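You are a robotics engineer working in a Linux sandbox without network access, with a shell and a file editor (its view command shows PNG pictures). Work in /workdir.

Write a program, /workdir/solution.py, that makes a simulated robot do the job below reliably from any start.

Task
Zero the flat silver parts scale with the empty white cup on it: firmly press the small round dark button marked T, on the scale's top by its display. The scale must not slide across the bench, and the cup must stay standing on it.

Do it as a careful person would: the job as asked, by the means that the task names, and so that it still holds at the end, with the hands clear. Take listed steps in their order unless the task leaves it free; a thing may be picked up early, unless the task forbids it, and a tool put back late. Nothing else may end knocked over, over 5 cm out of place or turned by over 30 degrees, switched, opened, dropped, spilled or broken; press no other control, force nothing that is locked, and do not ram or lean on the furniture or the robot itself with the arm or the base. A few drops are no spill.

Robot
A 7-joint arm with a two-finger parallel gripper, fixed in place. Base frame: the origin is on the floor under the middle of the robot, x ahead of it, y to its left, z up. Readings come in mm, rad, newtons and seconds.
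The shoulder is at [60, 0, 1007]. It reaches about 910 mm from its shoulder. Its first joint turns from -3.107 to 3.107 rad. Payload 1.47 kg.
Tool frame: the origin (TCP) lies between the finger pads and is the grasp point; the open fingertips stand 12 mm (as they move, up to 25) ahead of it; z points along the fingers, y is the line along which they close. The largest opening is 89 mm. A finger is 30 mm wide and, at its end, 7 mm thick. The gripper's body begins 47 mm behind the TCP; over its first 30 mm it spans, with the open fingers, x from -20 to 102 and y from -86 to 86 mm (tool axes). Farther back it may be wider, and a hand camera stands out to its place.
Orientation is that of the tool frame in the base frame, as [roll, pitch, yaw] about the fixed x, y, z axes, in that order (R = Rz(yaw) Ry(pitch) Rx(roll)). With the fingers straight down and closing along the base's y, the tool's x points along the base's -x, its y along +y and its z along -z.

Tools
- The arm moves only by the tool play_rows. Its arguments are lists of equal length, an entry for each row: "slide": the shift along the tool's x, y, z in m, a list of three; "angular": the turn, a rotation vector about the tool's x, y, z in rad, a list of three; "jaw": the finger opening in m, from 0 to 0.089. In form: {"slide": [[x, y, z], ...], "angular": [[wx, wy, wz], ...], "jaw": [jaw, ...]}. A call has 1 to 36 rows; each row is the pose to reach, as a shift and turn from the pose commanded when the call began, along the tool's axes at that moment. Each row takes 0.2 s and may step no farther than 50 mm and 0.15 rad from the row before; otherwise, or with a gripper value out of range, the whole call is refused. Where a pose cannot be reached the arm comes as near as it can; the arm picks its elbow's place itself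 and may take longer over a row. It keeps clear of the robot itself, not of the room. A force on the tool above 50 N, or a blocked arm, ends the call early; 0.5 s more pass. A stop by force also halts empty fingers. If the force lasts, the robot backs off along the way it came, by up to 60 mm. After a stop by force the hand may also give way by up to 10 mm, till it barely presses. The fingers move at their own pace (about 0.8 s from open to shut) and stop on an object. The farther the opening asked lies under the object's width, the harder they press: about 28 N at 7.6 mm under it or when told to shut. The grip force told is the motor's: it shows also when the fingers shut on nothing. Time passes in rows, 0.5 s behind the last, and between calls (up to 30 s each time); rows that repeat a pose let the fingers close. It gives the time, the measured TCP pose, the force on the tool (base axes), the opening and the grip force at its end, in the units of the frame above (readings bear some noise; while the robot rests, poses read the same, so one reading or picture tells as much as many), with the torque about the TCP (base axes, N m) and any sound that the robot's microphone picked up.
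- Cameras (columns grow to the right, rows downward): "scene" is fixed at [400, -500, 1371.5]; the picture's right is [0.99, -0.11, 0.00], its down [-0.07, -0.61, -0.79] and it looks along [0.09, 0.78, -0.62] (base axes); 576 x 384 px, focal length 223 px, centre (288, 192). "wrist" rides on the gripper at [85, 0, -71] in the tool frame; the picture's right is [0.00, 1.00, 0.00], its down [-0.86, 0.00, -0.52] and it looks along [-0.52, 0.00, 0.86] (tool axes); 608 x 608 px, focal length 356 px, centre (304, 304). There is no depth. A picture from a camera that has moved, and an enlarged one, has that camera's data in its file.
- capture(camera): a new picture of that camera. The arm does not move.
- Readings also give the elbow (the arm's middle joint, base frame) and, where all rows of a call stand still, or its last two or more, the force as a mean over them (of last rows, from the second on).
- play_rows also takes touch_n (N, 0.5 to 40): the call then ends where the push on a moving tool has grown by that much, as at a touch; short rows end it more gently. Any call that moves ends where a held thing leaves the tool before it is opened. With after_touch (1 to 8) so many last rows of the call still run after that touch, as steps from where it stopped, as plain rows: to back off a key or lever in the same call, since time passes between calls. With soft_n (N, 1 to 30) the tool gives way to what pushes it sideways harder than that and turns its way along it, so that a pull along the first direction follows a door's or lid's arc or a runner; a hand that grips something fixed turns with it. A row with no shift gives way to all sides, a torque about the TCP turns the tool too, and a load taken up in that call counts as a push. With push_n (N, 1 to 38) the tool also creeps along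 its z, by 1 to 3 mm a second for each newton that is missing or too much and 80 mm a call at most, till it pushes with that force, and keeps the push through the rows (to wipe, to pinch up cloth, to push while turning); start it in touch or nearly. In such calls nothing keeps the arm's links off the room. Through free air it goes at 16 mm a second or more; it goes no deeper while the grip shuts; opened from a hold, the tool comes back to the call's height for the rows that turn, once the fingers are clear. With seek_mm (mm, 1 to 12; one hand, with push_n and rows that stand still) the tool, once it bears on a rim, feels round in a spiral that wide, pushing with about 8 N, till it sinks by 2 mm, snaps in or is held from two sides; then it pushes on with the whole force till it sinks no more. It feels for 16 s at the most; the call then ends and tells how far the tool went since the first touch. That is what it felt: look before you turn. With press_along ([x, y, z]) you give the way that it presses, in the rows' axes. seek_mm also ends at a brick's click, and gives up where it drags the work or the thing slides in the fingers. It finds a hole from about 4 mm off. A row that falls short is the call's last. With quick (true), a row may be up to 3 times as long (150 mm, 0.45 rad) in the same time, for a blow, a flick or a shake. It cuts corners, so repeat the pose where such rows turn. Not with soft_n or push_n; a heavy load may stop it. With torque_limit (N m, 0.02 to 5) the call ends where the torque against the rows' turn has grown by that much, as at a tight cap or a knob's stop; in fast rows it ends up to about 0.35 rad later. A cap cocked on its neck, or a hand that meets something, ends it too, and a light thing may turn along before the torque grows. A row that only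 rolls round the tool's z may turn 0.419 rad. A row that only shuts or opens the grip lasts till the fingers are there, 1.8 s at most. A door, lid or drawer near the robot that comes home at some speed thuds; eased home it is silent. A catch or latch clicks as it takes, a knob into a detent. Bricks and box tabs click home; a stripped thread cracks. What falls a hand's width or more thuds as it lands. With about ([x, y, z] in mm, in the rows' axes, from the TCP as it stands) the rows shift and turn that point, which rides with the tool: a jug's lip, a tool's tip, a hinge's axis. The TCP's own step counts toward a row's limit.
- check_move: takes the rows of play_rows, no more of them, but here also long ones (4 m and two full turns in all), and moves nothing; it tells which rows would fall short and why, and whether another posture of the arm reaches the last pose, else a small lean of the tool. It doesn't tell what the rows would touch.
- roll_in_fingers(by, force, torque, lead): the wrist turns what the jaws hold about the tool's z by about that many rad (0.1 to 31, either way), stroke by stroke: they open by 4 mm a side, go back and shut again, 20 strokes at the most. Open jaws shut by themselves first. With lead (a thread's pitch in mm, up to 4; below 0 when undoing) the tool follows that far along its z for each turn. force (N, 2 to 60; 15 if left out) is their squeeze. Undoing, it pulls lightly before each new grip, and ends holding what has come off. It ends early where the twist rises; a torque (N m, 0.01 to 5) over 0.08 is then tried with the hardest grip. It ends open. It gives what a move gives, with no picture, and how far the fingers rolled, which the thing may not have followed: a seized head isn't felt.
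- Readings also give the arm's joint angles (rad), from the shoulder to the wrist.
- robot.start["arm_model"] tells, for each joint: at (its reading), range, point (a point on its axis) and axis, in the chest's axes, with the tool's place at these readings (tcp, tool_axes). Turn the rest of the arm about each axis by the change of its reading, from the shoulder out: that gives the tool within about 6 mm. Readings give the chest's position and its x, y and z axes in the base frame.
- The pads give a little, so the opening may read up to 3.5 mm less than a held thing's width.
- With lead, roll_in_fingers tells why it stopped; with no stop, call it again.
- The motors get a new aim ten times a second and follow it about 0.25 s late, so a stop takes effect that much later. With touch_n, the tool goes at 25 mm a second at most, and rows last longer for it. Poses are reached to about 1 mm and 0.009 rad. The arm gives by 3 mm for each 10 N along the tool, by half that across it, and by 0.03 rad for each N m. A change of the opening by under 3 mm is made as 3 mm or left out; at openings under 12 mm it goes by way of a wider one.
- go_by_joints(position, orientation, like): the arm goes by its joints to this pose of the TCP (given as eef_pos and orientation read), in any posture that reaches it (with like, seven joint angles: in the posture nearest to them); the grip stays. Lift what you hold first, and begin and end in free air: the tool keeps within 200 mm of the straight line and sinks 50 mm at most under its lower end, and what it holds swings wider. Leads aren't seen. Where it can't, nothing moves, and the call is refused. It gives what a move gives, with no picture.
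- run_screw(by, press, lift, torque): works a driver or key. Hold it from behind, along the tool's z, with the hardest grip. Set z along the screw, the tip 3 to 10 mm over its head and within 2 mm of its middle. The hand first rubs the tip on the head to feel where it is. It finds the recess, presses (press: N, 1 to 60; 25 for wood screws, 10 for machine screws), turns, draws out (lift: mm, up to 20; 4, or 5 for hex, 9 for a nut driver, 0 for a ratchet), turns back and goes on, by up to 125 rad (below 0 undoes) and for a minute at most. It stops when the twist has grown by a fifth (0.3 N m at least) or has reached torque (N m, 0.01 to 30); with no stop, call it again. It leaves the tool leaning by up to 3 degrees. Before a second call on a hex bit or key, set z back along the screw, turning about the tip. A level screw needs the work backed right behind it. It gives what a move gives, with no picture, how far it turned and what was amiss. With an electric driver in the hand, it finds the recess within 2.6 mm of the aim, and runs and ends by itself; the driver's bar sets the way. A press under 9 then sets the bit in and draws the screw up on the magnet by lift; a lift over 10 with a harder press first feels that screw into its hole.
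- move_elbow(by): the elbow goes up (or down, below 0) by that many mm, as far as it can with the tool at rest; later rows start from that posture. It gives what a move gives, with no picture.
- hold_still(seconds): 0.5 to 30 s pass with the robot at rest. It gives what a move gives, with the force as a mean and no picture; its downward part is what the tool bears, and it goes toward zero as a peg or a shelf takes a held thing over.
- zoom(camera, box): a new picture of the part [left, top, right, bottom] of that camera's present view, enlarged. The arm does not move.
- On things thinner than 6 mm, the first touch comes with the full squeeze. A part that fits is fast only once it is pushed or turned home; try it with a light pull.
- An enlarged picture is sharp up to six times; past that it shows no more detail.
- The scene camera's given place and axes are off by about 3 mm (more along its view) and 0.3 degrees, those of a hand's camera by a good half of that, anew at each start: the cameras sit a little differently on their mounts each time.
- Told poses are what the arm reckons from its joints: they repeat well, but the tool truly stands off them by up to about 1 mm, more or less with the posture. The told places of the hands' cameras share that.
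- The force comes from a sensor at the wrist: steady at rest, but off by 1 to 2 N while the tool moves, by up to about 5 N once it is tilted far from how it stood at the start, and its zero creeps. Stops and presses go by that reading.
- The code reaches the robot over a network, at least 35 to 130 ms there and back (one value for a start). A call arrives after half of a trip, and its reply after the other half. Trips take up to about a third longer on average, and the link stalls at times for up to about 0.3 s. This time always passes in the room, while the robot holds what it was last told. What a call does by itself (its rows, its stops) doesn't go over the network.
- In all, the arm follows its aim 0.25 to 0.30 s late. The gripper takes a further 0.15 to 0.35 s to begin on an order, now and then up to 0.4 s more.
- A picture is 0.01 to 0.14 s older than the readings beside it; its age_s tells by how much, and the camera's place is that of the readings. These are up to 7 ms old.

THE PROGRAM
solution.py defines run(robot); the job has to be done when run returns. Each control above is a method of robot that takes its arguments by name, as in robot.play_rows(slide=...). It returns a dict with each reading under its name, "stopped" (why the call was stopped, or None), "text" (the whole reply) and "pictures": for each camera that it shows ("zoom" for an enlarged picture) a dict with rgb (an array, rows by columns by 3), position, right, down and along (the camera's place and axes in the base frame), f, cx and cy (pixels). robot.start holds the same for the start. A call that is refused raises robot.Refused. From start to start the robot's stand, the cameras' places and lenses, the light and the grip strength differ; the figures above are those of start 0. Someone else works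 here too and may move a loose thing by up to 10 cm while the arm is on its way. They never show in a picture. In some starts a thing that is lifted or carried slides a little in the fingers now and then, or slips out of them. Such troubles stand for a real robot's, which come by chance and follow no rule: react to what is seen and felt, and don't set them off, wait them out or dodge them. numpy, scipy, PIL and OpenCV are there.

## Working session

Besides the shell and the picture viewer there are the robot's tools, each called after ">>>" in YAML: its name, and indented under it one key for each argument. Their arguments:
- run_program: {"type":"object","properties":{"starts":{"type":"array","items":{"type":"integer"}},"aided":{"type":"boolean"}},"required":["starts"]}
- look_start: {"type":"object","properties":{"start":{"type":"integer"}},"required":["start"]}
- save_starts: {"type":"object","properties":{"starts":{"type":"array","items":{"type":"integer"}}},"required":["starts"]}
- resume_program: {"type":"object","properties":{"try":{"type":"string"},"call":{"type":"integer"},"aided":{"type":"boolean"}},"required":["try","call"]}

Start 0 reads:
t: 0.0
eef_pos: [40.6, 417.4, 1050.5]
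orientation: [-3.14, 0.0, -3.138]
ft_force: [0.0, 0.0, 0.0]
ft_torque: [0.0, 0.0, 0.0]
grip_width: 88.9
gripper_force: 0.0
joint angles: [1.59, -0.208, 0.023, 2.021, 0.005, 1.33, -1.532]
elbow: [58.9, -9.3, 1304.9]
chest position: [-0.1, -0.0, 1007.0]
chest axes: [[1.0, 0.0, 0.0], [0.0, 1.0, 0.0], [0.0, 0.0, 1.0]]
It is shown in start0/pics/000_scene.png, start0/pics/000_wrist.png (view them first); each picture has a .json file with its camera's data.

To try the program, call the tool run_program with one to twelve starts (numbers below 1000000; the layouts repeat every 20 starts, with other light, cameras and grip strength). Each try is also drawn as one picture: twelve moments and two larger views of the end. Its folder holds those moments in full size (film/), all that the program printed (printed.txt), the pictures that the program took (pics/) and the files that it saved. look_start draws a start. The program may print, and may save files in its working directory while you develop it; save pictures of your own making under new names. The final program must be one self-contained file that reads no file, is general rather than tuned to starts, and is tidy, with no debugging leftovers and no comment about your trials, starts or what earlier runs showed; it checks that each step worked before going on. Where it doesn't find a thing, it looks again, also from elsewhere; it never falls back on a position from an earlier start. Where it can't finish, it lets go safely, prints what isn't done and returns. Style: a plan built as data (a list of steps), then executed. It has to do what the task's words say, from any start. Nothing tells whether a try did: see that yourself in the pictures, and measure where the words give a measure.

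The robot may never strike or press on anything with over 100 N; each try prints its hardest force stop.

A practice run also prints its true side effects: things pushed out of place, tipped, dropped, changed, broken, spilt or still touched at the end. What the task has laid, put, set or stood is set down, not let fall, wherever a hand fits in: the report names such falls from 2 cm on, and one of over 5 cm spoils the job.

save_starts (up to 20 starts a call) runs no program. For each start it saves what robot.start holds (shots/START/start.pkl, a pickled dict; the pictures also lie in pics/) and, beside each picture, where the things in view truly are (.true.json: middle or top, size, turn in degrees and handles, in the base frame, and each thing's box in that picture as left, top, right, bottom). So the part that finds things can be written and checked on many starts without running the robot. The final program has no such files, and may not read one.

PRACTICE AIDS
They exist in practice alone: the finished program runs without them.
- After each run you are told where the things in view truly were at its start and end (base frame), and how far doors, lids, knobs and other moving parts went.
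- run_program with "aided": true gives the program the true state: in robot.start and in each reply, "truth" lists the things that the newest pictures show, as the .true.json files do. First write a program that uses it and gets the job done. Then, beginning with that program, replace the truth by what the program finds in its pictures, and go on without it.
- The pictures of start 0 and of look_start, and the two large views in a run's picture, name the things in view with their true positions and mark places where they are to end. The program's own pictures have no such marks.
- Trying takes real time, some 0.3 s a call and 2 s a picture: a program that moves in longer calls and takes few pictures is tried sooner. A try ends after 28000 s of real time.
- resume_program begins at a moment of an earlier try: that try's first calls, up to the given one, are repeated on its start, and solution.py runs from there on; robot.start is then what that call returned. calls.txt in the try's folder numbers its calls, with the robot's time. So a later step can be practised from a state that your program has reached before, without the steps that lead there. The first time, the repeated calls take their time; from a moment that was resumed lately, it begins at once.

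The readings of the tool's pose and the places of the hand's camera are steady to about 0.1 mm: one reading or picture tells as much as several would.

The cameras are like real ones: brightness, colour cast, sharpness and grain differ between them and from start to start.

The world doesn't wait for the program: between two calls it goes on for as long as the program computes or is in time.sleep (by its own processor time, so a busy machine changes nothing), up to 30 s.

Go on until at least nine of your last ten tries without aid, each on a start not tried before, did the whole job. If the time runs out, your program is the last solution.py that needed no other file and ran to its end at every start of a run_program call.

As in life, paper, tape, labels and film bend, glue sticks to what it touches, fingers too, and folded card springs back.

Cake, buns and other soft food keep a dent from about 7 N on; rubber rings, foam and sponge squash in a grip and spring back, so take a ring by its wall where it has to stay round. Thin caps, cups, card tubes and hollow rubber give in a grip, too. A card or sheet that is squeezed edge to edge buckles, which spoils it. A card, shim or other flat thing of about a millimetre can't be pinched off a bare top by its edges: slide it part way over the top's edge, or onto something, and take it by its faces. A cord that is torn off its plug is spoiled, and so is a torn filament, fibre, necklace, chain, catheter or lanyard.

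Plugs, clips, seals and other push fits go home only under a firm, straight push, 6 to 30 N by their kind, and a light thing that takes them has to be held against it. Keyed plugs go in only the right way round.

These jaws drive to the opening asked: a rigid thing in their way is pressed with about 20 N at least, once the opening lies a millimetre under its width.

```bash
cd /workdir; ls -laR . | head -50; cat start0/pics/*.json
```

```text
.:
total 16
drwxr-xr-x  4 agent agent 4096 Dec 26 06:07 .
drwxr-xr-x 22 root  root  4096 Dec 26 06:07 ..
drwxr-xr-x  2 agent agent 4096 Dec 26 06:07 pics
drwxr-xr-x  3 agent agent 4096 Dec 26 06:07 start0

./pics:
total 8
drwxr-xr-x 2 agent agent 4096 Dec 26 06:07 .
drwxr-xr-x 4 agent agent 4096 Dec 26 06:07 ..

./start0:
total 12
drwxr-xr-x 3 agent agent 4096 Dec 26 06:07 .
drwxr-xr-x 4 agent agent 4096 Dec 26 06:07 ..
drwxr-xr-x 2 agent agent 4096 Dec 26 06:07 pics

./start0/pics:
total 732
drwxr-xr-x 2 agent agent   4096 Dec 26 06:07 .
drwxr-xr-x 3 agent agent   4096 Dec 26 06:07 ..
-rw-r--r-- 1 agent agent    196 Jan  1  1970 000_scene.json
-rw-r--r-- 1 agent agent 334435 Jan  1  1970 000_scene.png
-rw-r--r-- 1 agent agent    193 Jan  1  1970 000_wrist.json
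-rw-r--r-- 1 agent agent 394690 Jan  1  1970 000_wrist.png
{"position": [400.0, -500.0, 1371.5], "right": [0.9936, -0.1128, 0.0], "down": [-0.0694, -0.6117, -0.7881], "along": [0.0889, 0.783, -0.6156], "f": 222.6, "cx": 288.0, "cy": 192.0, "age_s": 0.088}{"position": [-43.8, 417.0, 1120.8], "right": [-0.0029, 1.0, -0.0009], "down": [0.8557, 0.003, 0.5175], "along": [0.5175, 0.0006, -0.8557], "f": 355.6, "cx": 304.0, "cy": 304.0, "age_s": 0.049}
```

View /workdir/start0/pics/000_scene.png

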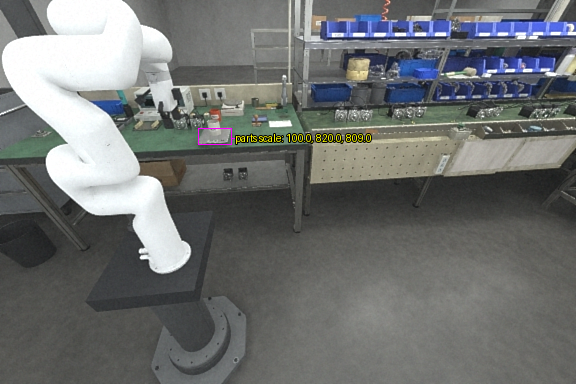

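View /workdir/start0/pics/000_wrist.png

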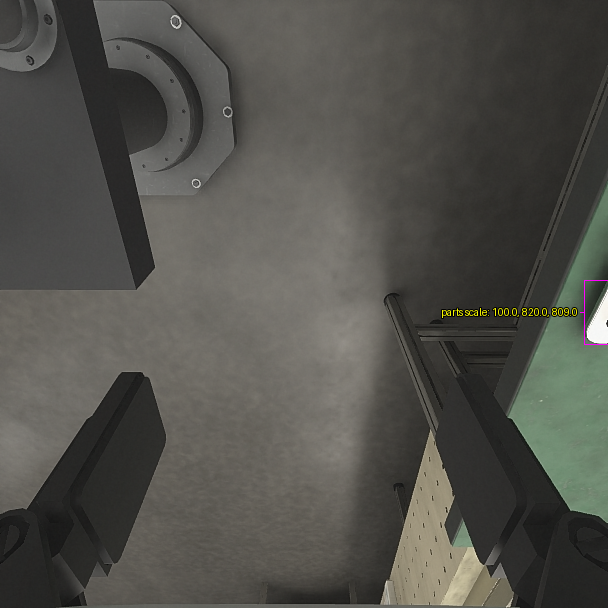

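>>> save_starts:
  starts: [0,1,2,3,4,5,6,7,8,9,10,11,12,13,14,15,16,17,18,19]

```text
shots/0: start.pkl, pics/000_scene.true.json, pics/000_wrist.true.json
shots/1: start.pkl, pics/000_scene.true.json, pics/000_wrist.true.json
shots/2: start.pkl, pics/000_scene.true.json, pics/000_wrist.true.json
shots/3: start.pkl, pics/000_scene.true.json, pics/000_wrist.true.json
shots/4: start.pkl, pics/000_scene.true.json, pics/000_wrist.true.json
shots/5: start.pkl, pics/000_scene.true.json, pics/000_wrist.true.json
shots/6: start.pkl, pics/000_scene.true.json, pics/000_wrist.true.json
shots/7: start.pkl, pics/000_scene.true.json, pics/000_wrist.true.json
shots/8: start.pkl, pics/000_scene.true.json, pics/000_wrist.true.json
shots/9: start.pkl, pics/000_scene.true.json, pics/000_wrist.true.json
shots/10: start.pkl, pics/000_scene.true.json, pics/000_wrist.true.json
shots/11: start.pkl, pics/000_scene.true.json, pics/000_wrist.true.json
shots/12: start.pkl, pics/000_scene.true.json, pics/000_wrist.true.json
shots/13: start.pkl, pics/000_scene.true.json, pics/000_wrist.true.json
shots/14: start.pkl, pics/000_scene.true.json, pics/000_wrist.true.json
shots/15: start.pkl, pics/000_scene.true.json, pics/000_wrist.true.json
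shots/16: start.pkl, pics/000_scene.true.json, pics/000_wrist.true.json
shots/17: start.pkl, pics/000_scene.true.json, pics/000_wrist.true.json
shots/18: start.pkl, pics/000_scene.true.json, pics/000_wrist.true.json
shots/19: start.pkl, pics/000_scene.true.json, pics/000_wrist.true.json
```

```bash
cd /workdir; ls -R shots | head -30; python3 -c "import cv2,scipy,numpy,sys;print(cv2.__version__,scipy.__version__,numpy.__version__,sys.version)"; nproc
```

```text
shots:
0
1
10
11
12
13
14
15
16
17
18
19
2
3
4
5
6
7
8
9

shots/0:
pics
start.pkl

shots/0/pics:
000_scene.json
000_scene.png
000_scene.true.json
4.12.0 1.16.1 2.3.5 3.13.15 (main, Aug  5 2026, 12:25:43) [GCC 15.3.0]
2
```

```bash
cd /workdir; cat shots/0/pics/*.true.json; echo; python3 -c "
import pickle,json,numpy as np
s=pickle.load(open('shots/0/start.pkl','rb'))
for k,v in s.items():
    if k=='pictures':
        for c,p in v.items(): print(c,{a:(b if a!='rgb' else b.shape) for a,b in p.items()})
    else: print(k,repr(v))
for i in range(20):
    s=pickle.load(open(f'shots/{i}/start.pkl','rb'))
    print(i,s['eef_pos'],s['orientation'],[ (k,v) for k,v in s.items() if 'chest' in k and 'pos' in k], s['pictures']['scene']['position'],s['pictures']['scene']['along'],s['pictures']['scene']['f'],s['pictures']['wrist']['f'])
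    print('   ',open(f'shots/{i}/pics/000_scene.true.json').read())
"
```

```text
{"time_s": 0.0, "things": [{"name": "parts scale", "centre": [100.0, 820.0, 809.0], "size": [170.0, 220.0, 18.0], "yaw": 0.0, "tilt": 0, "foot_top_z": [800.0, 818.0], "box": [198, 128, 231, 144]}]}{"time_s": 0.0, "things": [{"name": "parts scale", "centre": [100.0, 820.0, 809.0], "size": [170.0, 220.0, 18.0], "yaw": 0.0, "tilt": 0, "foot_top_z": [800.0, 818.0], "box": [584, 280, 608, 344]}]}
stopped None
text 't: 0.0\neef_pos: [40.6, 417.4, 1050.5]\norientation: [-3.14, 0.0, -3.138]\nft_force: [0.0, 0.0, 0.0]\nft_torque: [0.0, 0.0, 0.0]\ngrip_width: 88.9\ngripper_force: 0.0\njoint angles: [1.59, -0.208, 0.023, 2.021, 0.005, 1.33, -1.532]\nelbow: [58.9, -9.3, 1304.9]\nchest position: [-0.1, -0.0, 1007.0]\nchest axes: [[1.0, 0.0, 0.0], [0.0, 1.0, 0.0], [0.0, 0.0, 1.0]]'
t 0.0
eef_pos [40.6, 417.4, 1050.5]
orientation [-3.14, 0.0, -3.138]
ft_force [0.0, 0.0, 0.0]
ft_torque [0.0, 0.0, 0.0]
grip_width 88.9
gripper_force 0.0
joint angles [1.59, -0.208, 0.023, 2.021, 0.005, 1.33, -1.532]
elbow [58.9, -9.3, 1304.9]
chest position [-0.1, -0.0, 1007.0]
chest axes [[1.0, 0.0, 0.0], [0.0, 1.0, 0.0], [0.0, 0.0, 1.0]]
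scene {'position': array([ 400. , -500. , 1371.5]), 'right': array([ 0.9936, -0.1128,  0.    ]), 'down': array([-0.0694, -0.6117, -0.7881]), 'along': array([ 0.0889,  0.783 , -0.6156]), 'f': 222.6, 'cx': 288.0, 'cy': 192.0, 'age_s': 0.088, 'rgb': (384, 576, 3)}
wrist {'position': array([ -43.8,  417. , 1120.8]), 'right': array([-2.9e-03,  1.0e+00, -9.0e-04]), 'down': array([0.8557, 0.003 , 0.5175]), 'along': array([ 5.175e-01,  6.000e-04, -8.557e-01]), 'f': 355.6, 'cx': 304.0, 'cy': 304.0, 'age_s': 0.049, 'rgb': (608, 608, 3)}
arm_model {'at': [1.59069, -0.20769, 0.02339, 2.02144, 0.00489, 1.32907, -1.53205], 'range': [[-3.05433, 3.05433], [-2.02458, 2.05949], [-3.05433, 3.05433], [-0.05236, 3.15905], [-3.05433, 3.05433], [-1.65806, 3.10669], [-3.05433, 3.05433]], 'point': [[60.0, 0.0, 0.0], [60.0, 0.0, 0.0], [61.2, -60.4, 286.7], [59.0, -9.1, 297.5], [43.9, 341.7, 290.3], [43.9, 341.7, 290.3], [40.8, 417.5, 193.2]], 'axis': [[0.0, 0.0, 1.0], [-0.9998, -0.02, 0.0], [0.0041, -0.2061, 0.9785], [-0.9991, -0.0429, -0.0048], [-0.0405, 0.9697, -0.2408], [-0.9991, -0.0417, 0.0], [0.0001, -0.0014, -1.0]], 'slides': [False, False, False, False, False, False, False], 'tcp': [40.8, 417.3, 43.4], 'tool_axes': [[-1.0, -0.003, -0.0001], [-0.003, 1.0, -0.0014], [0.0001, -0.0014, -1.0]]}
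0 [40.6, 417.4, 1050.5] [-3.14, 0.0, -3.138] [('chest position', [-0.1, -0.0, 1007.0])] [ 400.  -500.  1371.5] [ 0.0889  0.783  -0.6156] 222.6 355.6
    {"time_s": 0.0, "things": [{"name": "parts scale", "centre": [100.0, 820.0, 809.0], "size": [170.0, 220.0, 18.0], "yaw": 0.0, "tilt": 0, "foot_top_z": [800.0, 818.0], "box": [198, 128, 231, 144]}]}
1 [-154.7, 323.4, 1061.4] [-3.141, 0.0, -3.142] [('chest position', [-0.0, -0.0, 1007.0])] [ 220.   500.  1531.5] [-0.3769 -0.1965 -0.9052] 221.9 355.6
    {"time_s": 0.0, "things": [{"name": "parts scale tare button", "centre": [105.0, 634.0, 819.0], "handles": [[105.0, 634.0, 821.0]], "moves": "slides", "axis": [0.0, 0.0, -1.0], "now": -0.0, "shut_open": [0.0, 2.0], "box": [343, 278, 349, 284]}, {"name": "parts scale", "centre": [50.0, 720.0, 809.0], "size": [170.0, 220.0, 18.0], "yaw": 0.0, "tilt": 0, "foot_top_z": [800.0, 818.0], "box": [337, 239, 421, 323]}]}
2 [275.3, 384.7, 1058.7] [-3.141, 0.0, 3.14] [('chest position', [0.2, 0.0, 1006.9])] [  50.   500.  1371.5] [ 0.517   0.0269 -0.8556] 211.3 355.6
    {"time_s": 0.0, "things": [{"name": "parts scale tare button", "centre": [105.0, 734.0, 819.0], "handles": [[105.0, 734.0, 821.0]], "moves": "slides", "axis": [0.0, 0.0, -1.0], "now": -0.0, "shut_open": [0.0, 2.0], "box": [189, 281, 197, 289]}, {"name": "parts scale", "centre": [50.0, 820.0, 809.0], "size": [170.0, 220.0, 18.0], "yaw": 0.0, "tilt": 0, "foot_top_z": [800.0, 818.0], "box": [87, 268, 205, 358]}]}
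3 [381.1, 320.1, 1067.7] [-3.14, -0.004, 3.141] [('chest position', [0.1, 0.0, 1007.0])] [ 220.  -650.  1371.5] [ 0.0344  0.8988 -0.437 ] 240.1 355.6
    {"time_s": 0.0, "things": [{"name": "parts scale", "centre": [100.0, 770.0, 809.0], "size": [170.0, 220.0, 18.0], "yaw": 0.0, "tilt": 0, "foot_top_z": [800.0, 818.0], "box": [245, 167, 274, 181]}]}
4 [198.2, 451.2, 1102.0] [3.141, 0.0, 3.14] [('chest position', [0.2, 0.0, 1006.9])] [  50.   500.  1371.5] [ 0.3341 -0.0836 -0.9388] 276.8 355.6
    {"time_s": 0.0, "things": [{"name": "parts scale tare button", "centre": [155.0, 734.0, 819.0], "handles": [[155.0, 734.0, 821.0]], "moves": "slides", "axis": [0.0, 0.0, -1.0], "now": -0.0, "shut_open": [0.0, 2.0], "box": [152, 263, 162, 273]}, {"name": "parts scale", "centre": [100.0, 820.0, 809.0], "size": [170.0, 220.0, 18.0], "yaw": 0.0, "tilt": 0, "foot_top_z": [800.0, 818.0], "box": [50, 252, 177, 374]}]}
5 [216.7, 386.1, 1062.5] [3.141, 0.0, 3.14] [('chest position', [0.0, 0.1, 1006.8])] [  50.   650.  1371.5] [ 0.1244 -0.4533 -0.8826] 225.8 355.6
    {"time_s": 0.0, "things": [{"name": "parts scale tare button", "centre": [105.0, 634.0, 819.0], "handles": [[105.0, 634.0, 821.0]], "moves": "slides", "axis": [0.0, 0.0, -1.0], "now": -0.0, "shut_open": [0.0, 2.0], "box": [261, 293, 270, 302]}, {"name": "parts scale", "centre": [50.0, 720.0, 809.0], "size": [170.0, 220.0, 18.0], "yaw": 0.0, "tilt": 0, "foot_top_z": [800.0, 818.0], "box": [224, 285, 328, 384]}, {"name": "kit cup", "centre": [50.0, 738.0, 855.0], "size": [66.0, 66.0, 75.0], "yaw": 0.0, "tilt": 0, "foot_top_z": [818.0, 893.0], "box": [254, 342, 293, 384]}]}
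6 [247.3, 267.7, 1004.6] [-3.142, 0.0, -3.142] [('chest position', [0.0, -0.1, 1007.0])] [ 400.   500.  1371.5] [-0.356  -0.0624 -0.9324] 220.3 355.6
    {"time_s": 0.0, "things": [{"name": "parts scale tare button", "centre": [105.0, 734.0, 819.0], "handles": [[105.0, 734.0, 821.0]], "moves": "slides", "axis": [0.0, 0.0, -1.0], "now": -0.0, "shut_open": [0.0, 2.0], "box": [386, 177, 392, 183]}, {"name": "parts scale", "centre": [50.0, 820.0, 809.0], "size": [170.0, 220.0, 18.0], "yaw": 0.0, "tilt": 0, "foot_top_z": [800.0, 818.0], "box": [379, 138, 462, 201]}]}
7 [193.3, 359.7, 1052.3] [3.142, 0.0, -3.142] [('chest position', [-0.0, -0.1, 1006.9])] [  50.   650.  1371.5] [ 0.4019 -0.2673 -0.8758] 255.5 355.6
    {"time_s": 0.0, "things": [{"name": "parts scale tare button", "centre": [155.0, 684.0, 819.0], "handles": [[155.0, 684.0, 821.0]], "moves": "slides", "axis": [0.0, 0.0, -1.0], "now": -0.0, "shut_open": [0.0, 2.0], "box": [240, 289, 249, 299]}, {"name": "parts scale", "centre": [100.0, 770.0, 809.0], "size": [170.0, 220.0, 18.0], "yaw": 0.0, "tilt": 0, "foot_top_z": [800.0, 818.0], "box": [147, 279, 289, 384]}]}
8 [418.3, 331.7, 1044.7] [-3.141, 0.0, 3.141] [('chest position', [0.1, -0.1, 1006.9])] [  50.   650.  1371.5] [ 0.5583 -0.0123 -0.8296] 219.7 355.6
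    {"time_s": 0.0, "things": [{"name": "parts scale tare button", "centre": [155.0, 734.0, 819.0], "handles": [[155.0, 734.0, 821.0]], "moves": "slides", "axis": [0.0, 0.0, -1.0], "now": -0.0, "shut_open": [0.0, 2.0], "box": [248, 280, 256, 289]}, {"name": "parts scale", "centre": [100.0, 820.0, 809.0], "size": [170.0, 220.0, 18.0], "yaw": 0.0, "tilt": 0, "foot_top_z": [800.0, 818.0], "box": [153, 272, 263, 361]}]}
9 [416.3, 296.0, 1096.4] [-3.141, 0.0, -3.142] [('chest position', [0.0, 0.1, 1006.9])] [  50.   500.  1531.5] [ 0.3593 -0.1594 -0.9195] 262.8 355.6
    {"time_s": 0.0, "things": [{"name": "parts scale tare button", "centre": [105.0, 634.0, 819.0], "handles": [[105.0, 634.0, 821.0]], "moves": "slides", "axis": [0.0, 0.0, -1.0], "now": -0.0, "shut_open": [0.0, 2.0], "box": [227, 303, 234, 311]}, {"name": "parts scale", "centre": [50.0, 720.0, 809.0], "size": [170.0, 220.0, 18.0], "yaw": 0.0, "tilt": 0, "foot_top_z": [800.0, 818.0], "box": [151, 294, 258, 384]}]}
10 [-292.0, 447.3, 1061.7] [3.14, 0.0, -3.142] [('chest position', [0.0, 0.1, 1006.9])] [  50.   650.  1371.5] [-0.4923 -0.108  -0.8637] 201.7 355.6
    {"time_s": 0.0, "things": [{"name": "parts scale tare button", "centre": [105.0, 734.0, 819.0], "handles": [[105.0, 734.0, 821.0]], "moves": "slides", "axis": [0.0, 0.0, -1.0], "now": -0.0, "shut_open": [0.0, 2.0], "box": [316, 339, 324, 349]}, {"name": "parts scale", "centre": [50.0, 820.0, 809.0], "size": [170.0, 220.0, 18.0], "yaw": 0.0, "tilt": 0, "foot_top_z": [800.0, 818.0], "box": [308, 277, 412, 384]}]}
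11 [162.8, 317.3, 1029.6] [-3.14, -0.002, -3.141] [('chest position', [-0.2, 0.1, 1006.9])] [ 400.   500.  1371.5] [-0.6899 -0.3212 -0.6488] 225.5 355.6
    {"time_s": 0.0, "things": [{"name": "parts scale tare button", "centre": [155.0, 684.0, 819.0], "handles": [[155.0, 684.0, 821.0]], "moves": "slides", "axis": [0.0, 0.0, -1.0], "now": -0.0, "shut_open": [0.0, 2.0], "box": [415, 344, 424, 354]}, {"name": "parts scale", "centre": [100.0, 770.0, 809.0], "size": [170.0, 220.0, 18.0], "yaw": 0.0, "tilt": 0, "foot_top_z": [800.0, 818.0], "box": [406, 288, 532, 384]}]}
12 [11.8, 494.9, 1062.9] [-3.141, 0.0, -3.142] [('chest position', [0.1, 0.1, 1006.9])] [ 400.   500.  1371.5] [-0.5608  0.3313 -0.7587] 287.4 355.6
    {"time_s": 0.0, "things": [{"name": "parts scale tare button", "centre": [105.0, 634.0, 819.0], "handles": [[105.0, 634.0, 821.0]], "moves": "slides", "axis": [0.0, 0.0, -1.0], "now": -0.0, "shut_open": [0.0, 2.0], "box": [266, 243, 274, 250]}, {"name": "parts scale", "centre": [50.0, 720.0, 809.0], "size": [170.0, 220.0, 18.0], "yaw": 0.0, "tilt": 0, "foot_top_z": [800.0, 818.0], "box": [237, 177, 346, 260]}, {"name": "kit cup", "centre": [50.0, 738.0, 855.0], "size": [66.0, 66.0, 75.0], "yaw": 0.0, "tilt": 0, "foot_top_z": [818.0, 893.0], "box": [283, 178, 313, 221]}]}
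13 [-39.9, 366.0, 1046.0] [-3.141, -0.002, 3.14] [('chest position', [-0.1, 0.1, 1007.1])] [ 400.   500.  1531.5] [-0.6539  0.5429 -0.527 ] 220.6 355.6
    {"time_s": 0.0, "things": [{"name": "parts scale", "centre": [50.0, 820.0, 809.0], "size": [170.0, 220.0, 18.0], "yaw": 0.0, "tilt": 0, "foot_top_z": [800.0, 818.0], "box": [257, 265, 330, 333]}]}
14 [163.2, 394.2, 1079.7] [3.138, -0.002, 3.14] [('chest position', [-0.1, -0.1, 1007.0])] [ 400.   500.  1371.5] [-0.6074 -0.2405 -0.7571] 259.7 355.6
    {"time_s": 0.0, "things": [{"name": "parts scale tare button", "centre": [155.0, 684.0, 819.0], "handles": [[155.0, 684.0, 821.0]], "moves": "slides", "axis": [0.0, 0.0, -1.0], "now": -0.0, "shut_open": [0.0, 2.0], "box": [415, 308, 425, 317]}, {"name": "parts scale", "centre": [100.0, 770.0, 809.0], "size": [170.0, 220.0, 18.0], "yaw": 0.0, "tilt": 0, "foot_top_z": [800.0, 818.0], "box": [406, 253, 533, 370]}]}
15 [117.2, 339.0, 1084.8] [3.14, 0.0, 3.14] [('chest position', [-0.1, -0.1, 1007.1])] [ 400.   650.  1371.5] [-0.503  -0.3207 -0.8026] 230.2 355.6
    {"time_s": 0.0, "things": [{"name": "parts scale tare button", "centre": [155.0, 684.0, 819.0], "handles": [[155.0, 684.0, 821.0]], "moves": "slides", "axis": [0.0, 0.0, -1.0], "now": -0.0, "shut_open": [0.0, 2.0], "box": [351, 262, 358, 270]}, {"name": "parts scale", "centre": [100.0, 770.0, 809.0], "size": [170.0, 220.0, 18.0], "yaw": 0.0, "tilt": 0, "foot_top_z": [800.0, 818.0], "box": [342, 221, 450, 325]}]}
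16 [280.6, 452.9, 1031.9] [-3.141, 0.0, 3.142] [('chest position', [-0.1, -0.1, 1007.0])] [  50.   650.  1371.5] [ 0.4292 -0.0939 -0.8983] 274.1 355.6
    {"time_s": 0.0, "things": [{"name": "parts scale tare button", "centre": [155.0, 684.0, 819.0], "handles": [[155.0, 684.0, 821.0]], "moves": "slides", "axis": [0.0, 0.0, -1.0], "now": -0.0, "shut_open": [0.0, 2.0], "box": [255, 268, 265, 278]}, {"name": "parts scale", "centre": [100.0, 770.0, 809.0], "size": [170.0, 220.0, 18.0], "yaw": 0.0, "tilt": 0, "foot_top_z": [800.0, 818.0], "box": [159, 258, 285, 380]}, {"name": "kit cup", "centre": [100.0, 788.0, 855.0], "size": [66.0, 66.0, 75.0], "yaw": 0.0, "tilt": 0, "foot_top_z": [818.0, 893.0], "box": [176, 292, 227, 337]}]}
17 [266.2, 268.7, 1009.1] [3.141, 0.0, -3.141] [('chest position', [0.0, -0.1, 1007.1])] [ 400.   650.  1371.5] [-0.3756 -0.4857 -0.7893] 288.2 355.6
    {"time_s": 0.0, "things": [{"name": "parts scale tare button", "centre": [155.0, 684.0, 819.0], "handles": [[155.0, 684.0, 821.0]], "moves": "slides", "axis": [0.0, 0.0, -1.0], "now": -0.0, "shut_open": [0.0, 2.0], "box": [402, 323, 412, 334]}, {"name": "parts scale", "centre": [100.0, 770.0, 809.0], "size": [170.0, 220.0, 18.0], "yaw": 0.0, "tilt": 0, "foot_top_z": [800.0, 818.0], "box": [390, 277, 553, 384]}]}
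18 [211.3, 330.5, 1094.3] [-3.141, 0.0, 3.141] [('chest position', [-0.1, 0.0, 1007.0])] [ 400.  -500.  1371.5] [ 0.32    0.9431 -0.0904] 228.7 355.6
    {"time_s": 0.0, "things": [{"name": "parts scale", "centre": [100.0, 770.0, 809.0], "size": [170.0, 220.0, 18.0], "yaw": 0.0, "tilt": 0, "foot_top_z": [800.0, 818.0], "box": [125, 270, 173, 295]}]}
19 [281.3, 452.4, 1033.0] [3.141, 0.0, 3.142] [('chest position', [0.1, -0.1, 1007.0])] [  50.   650.  1371.5] [ 0.1511 -0.3639 -0.9191] 280.6 355.6
    {"time_s": 0.0, "things": [{"name": "parts scale tare button", "centre": [155.0, 684.0, 819.0], "handles": [[155.0, 684.0, 821.0]], "moves": "slides", "axis": [0.0, 0.0, -1.0], "now": -0.0, "shut_open": [0.0, 2.0], "box": [222, 302, 232, 313]}, {"name": "parts scale", "centre": [100.0, 770.0, 809.0], "size": [170.0, 220.0, 18.0], "yaw": 0.0, "tilt": 0, "foot_top_z": [800.0, 818.0], "box": [172, 291, 300, 384]}, {"name": "kit cup", "centre": [100.0, 788.0, 855.0], "size": [66.0, 66.0, 75.0], "yaw": 0.0, "tilt": 0, "foot_top_z": [818.0, 893.0], "box": [197, 361, 247, 384]}]}
```

```bash
cd /workdir; mkdir -p my; python3 -c "
from PIL import Image
for part in range(2):
    W=Image.new('RGB',(576*3,384*4))
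    for j,i in enumerate(range(part*10,part*10+10)):
        W.paste(Image.open(f'shots/{i}/pics/000_scene.png'),(576*(j%3),384*(j//3)))
    W.save(f'my/scenes{part}.png')
W=Image.new('RGB',(304*5,304*4))
for i in range(20):
    W.paste(Image.open(f'shots/{i}/pics/000_wrist.png').resize((304,304)),(304*(i%5),304*(i//5)))
W.save('my/wrists.png')
"
```

```text
(no output)
```

View /workdir/my/scenes0.png

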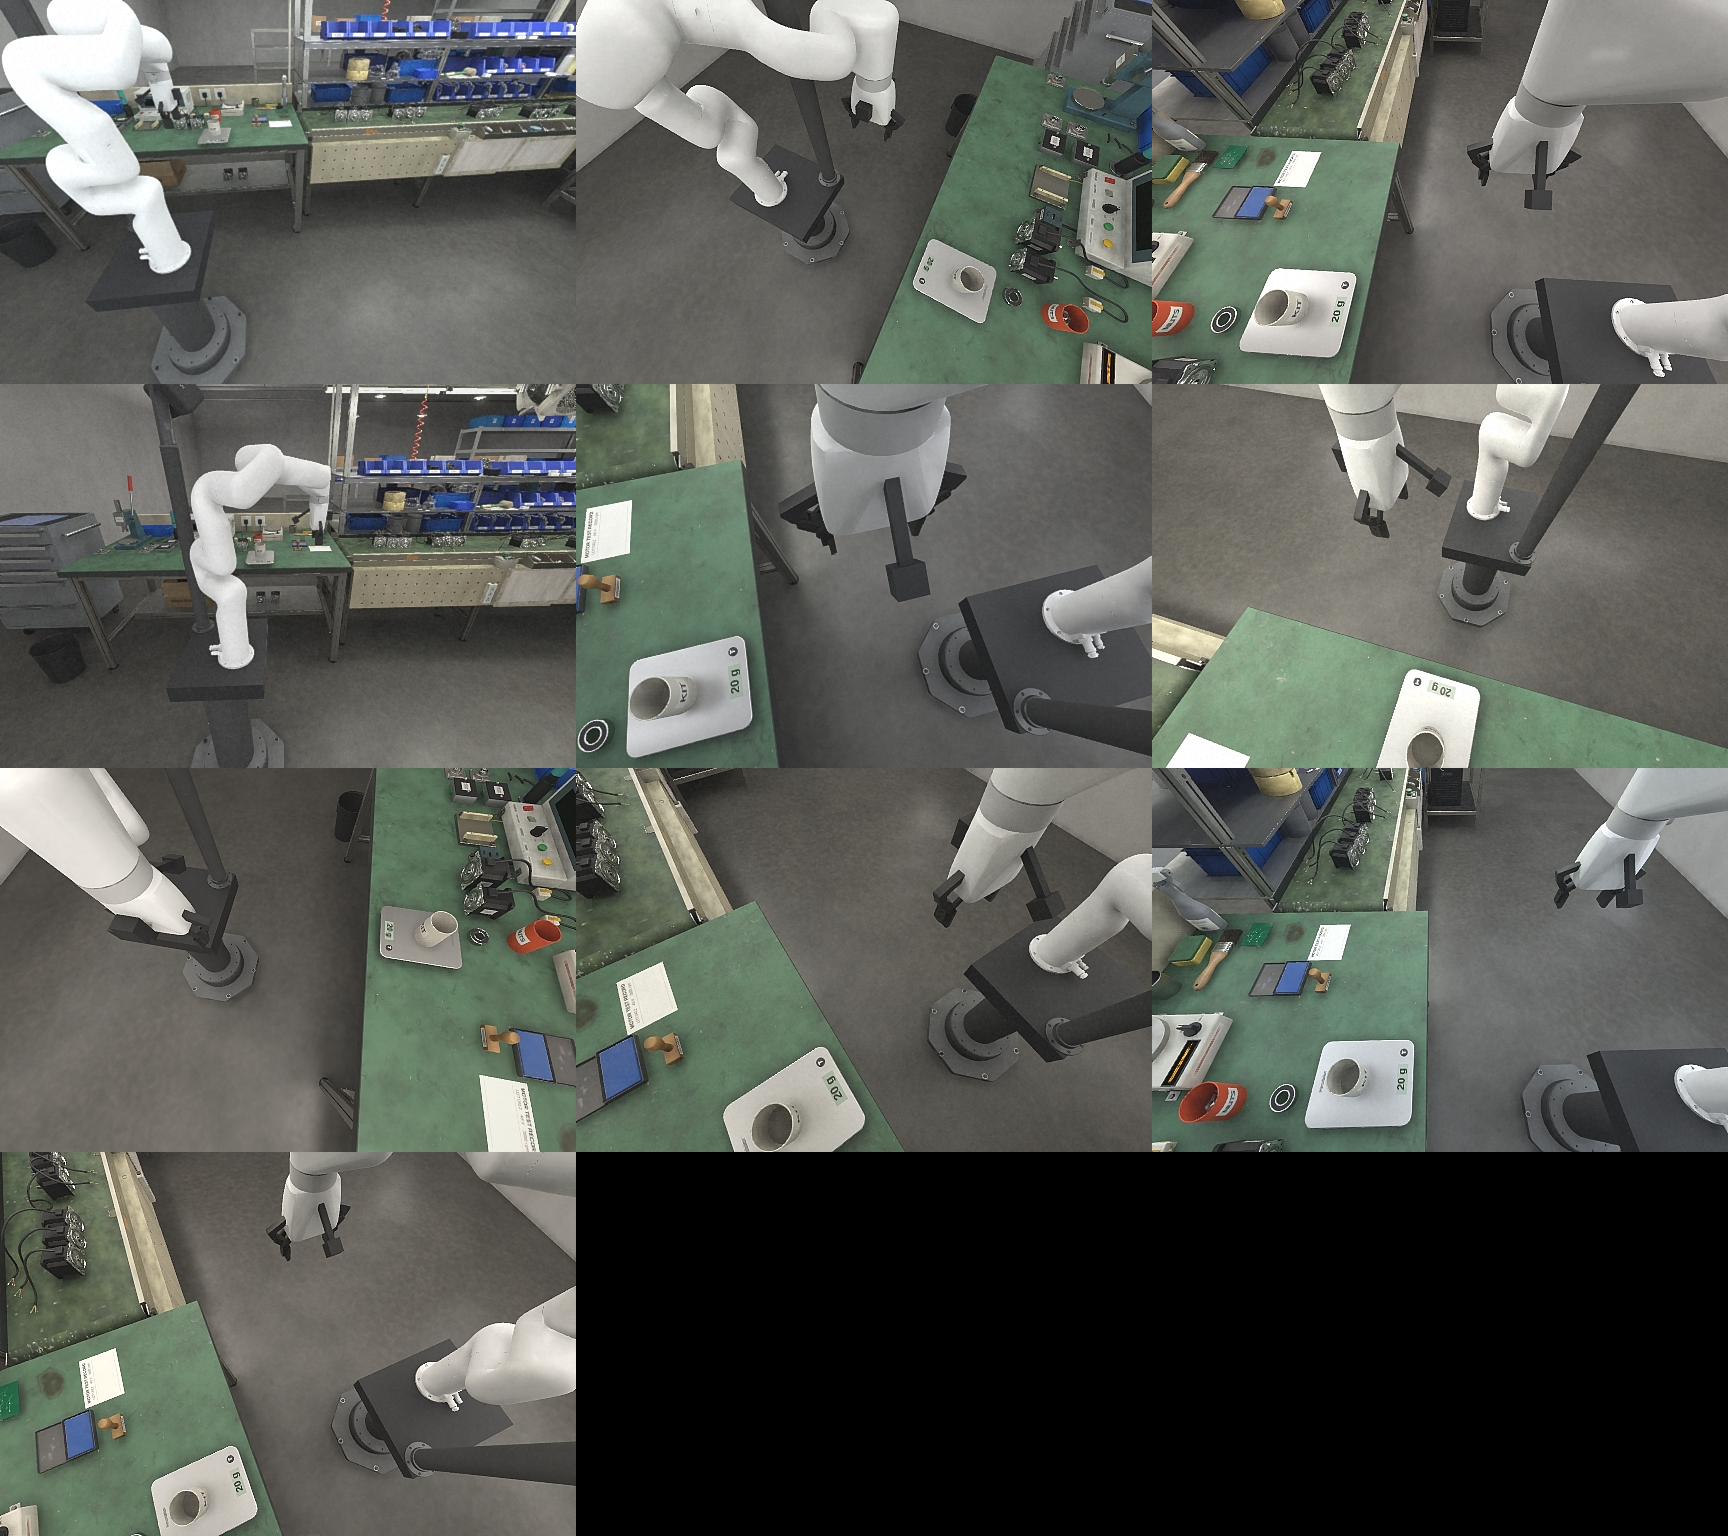

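View /workdir/my/scenes1.png

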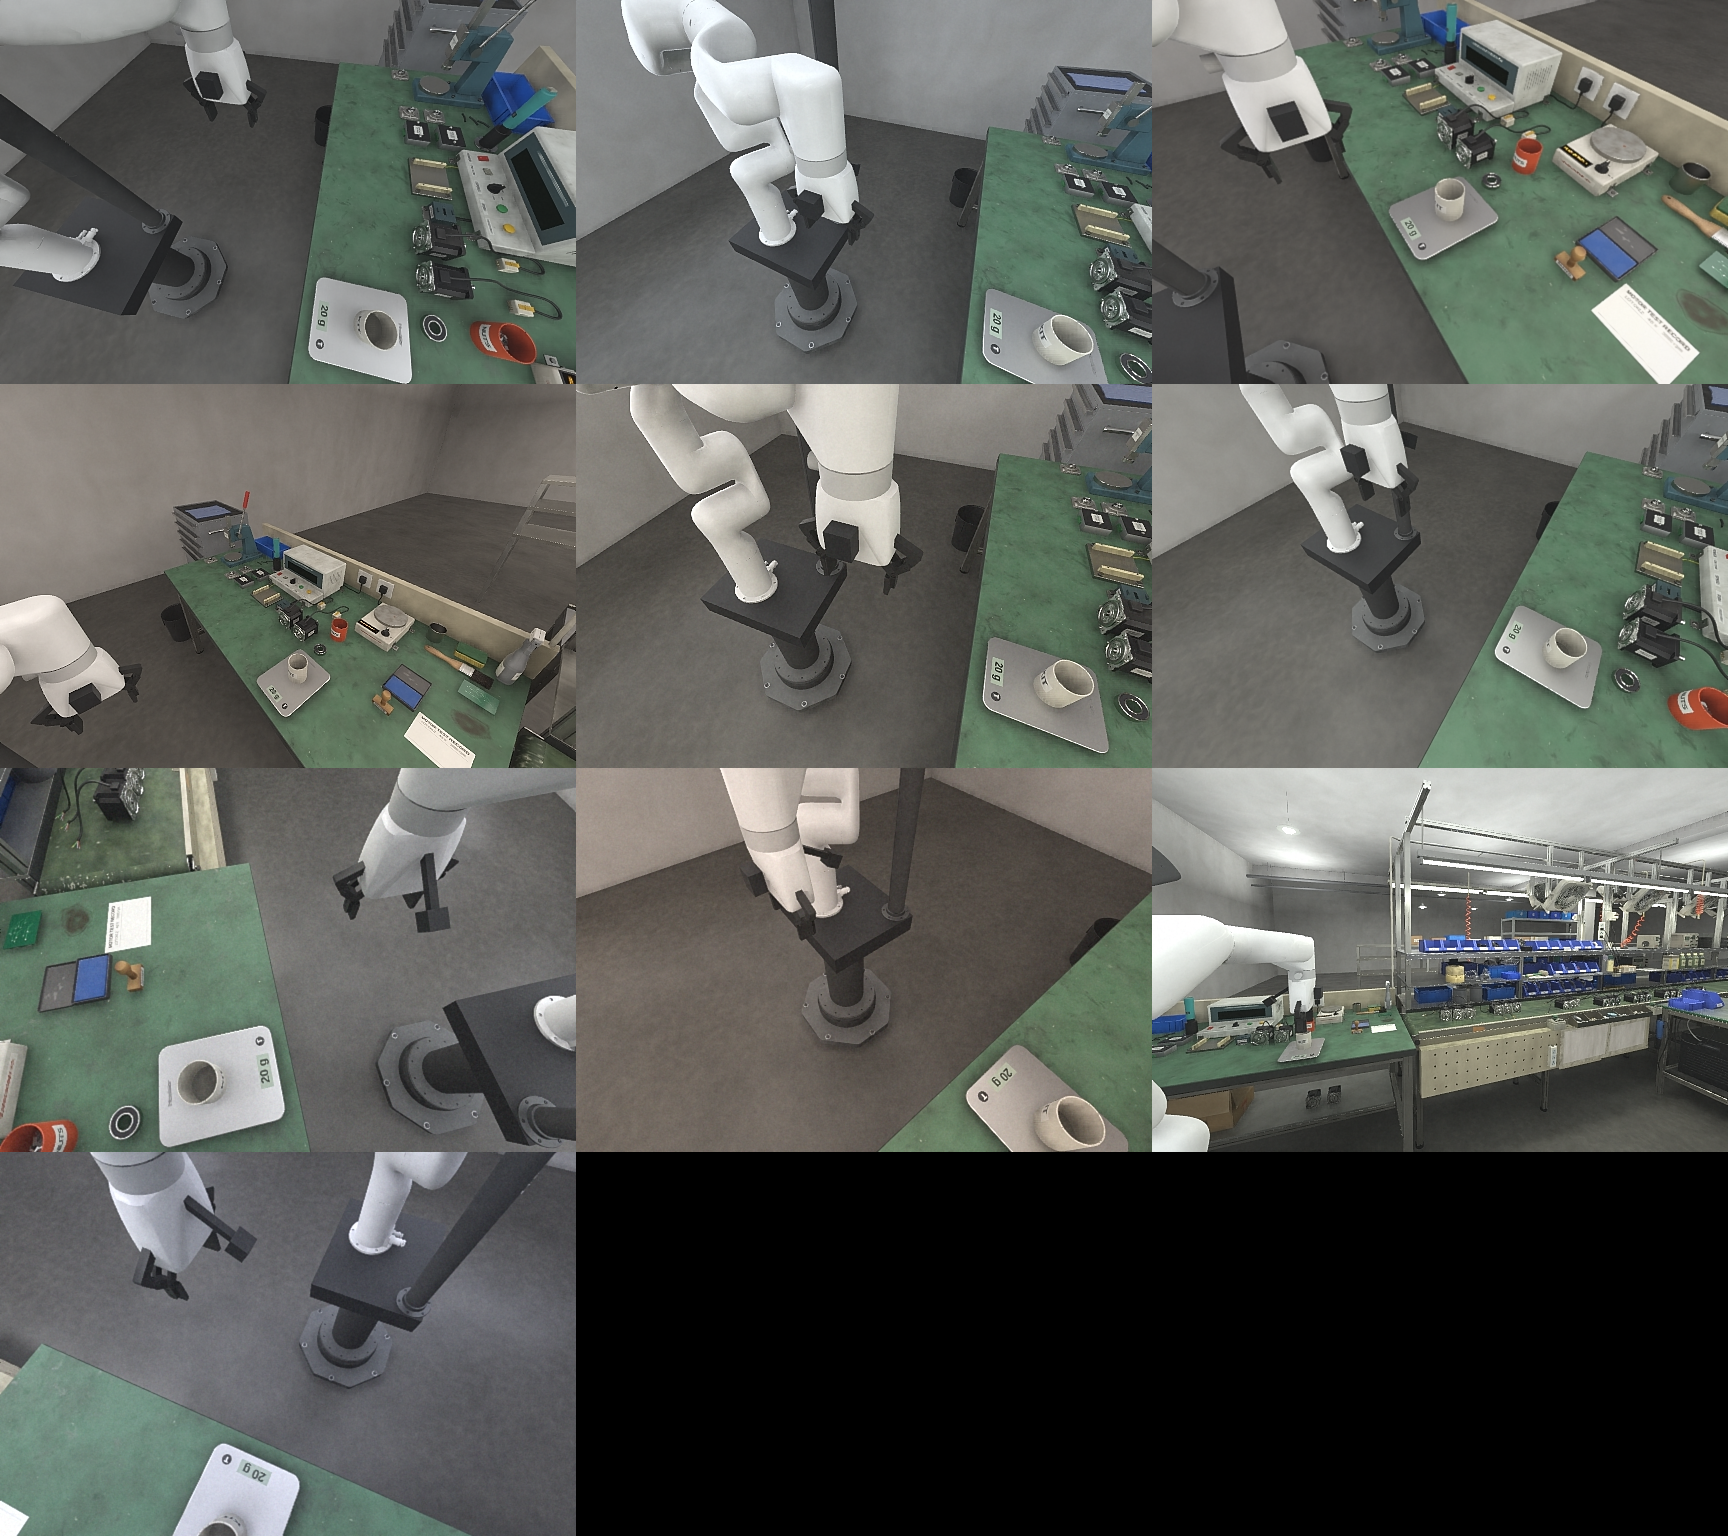

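View /workdir/my/wrists.png

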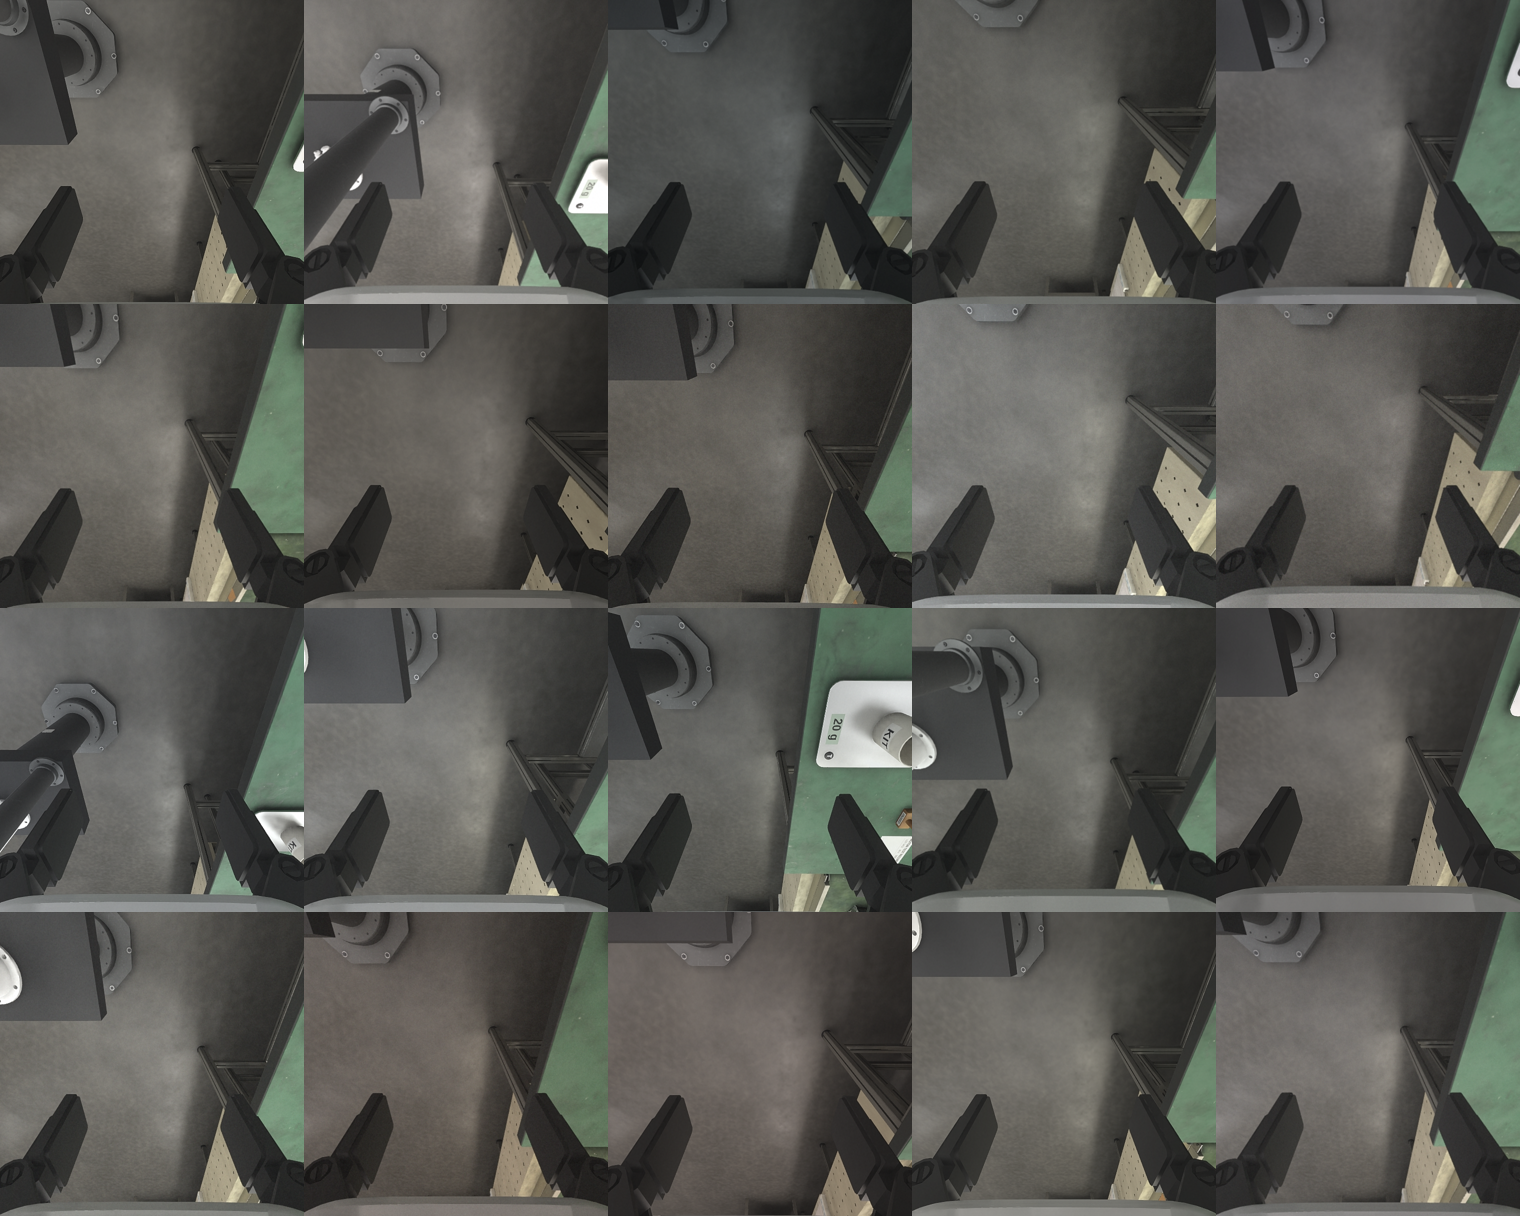

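>>> look_start:
  start: 12

```text
t: 0.0
eef_pos: [11.8, 494.9, 1062.9]
orientation: [-3.141, 0.0, -3.142]
ft_force: [0.0, 0.0, 0.0]
ft_torque: [0.0, 0.0, 0.0]
grip_width: 88.9
gripper_force: 0.1
joint angles: [1.663, 0.063, 0.005, 1.693, 0.0, 1.388, -1.473]
elbow: [52.8, 70.0, 1296.1]
chest position: [0.1, 0.1, 1006.9]
chest axes: [[1.0, 0.0, 0.0], [0.0, 1.0, 0.0], [0.0, 0.0, 1.0]]
pictures: runs/002_start12/pics/000_scene.png, runs/002_start12/pics/000_wrist.png
```

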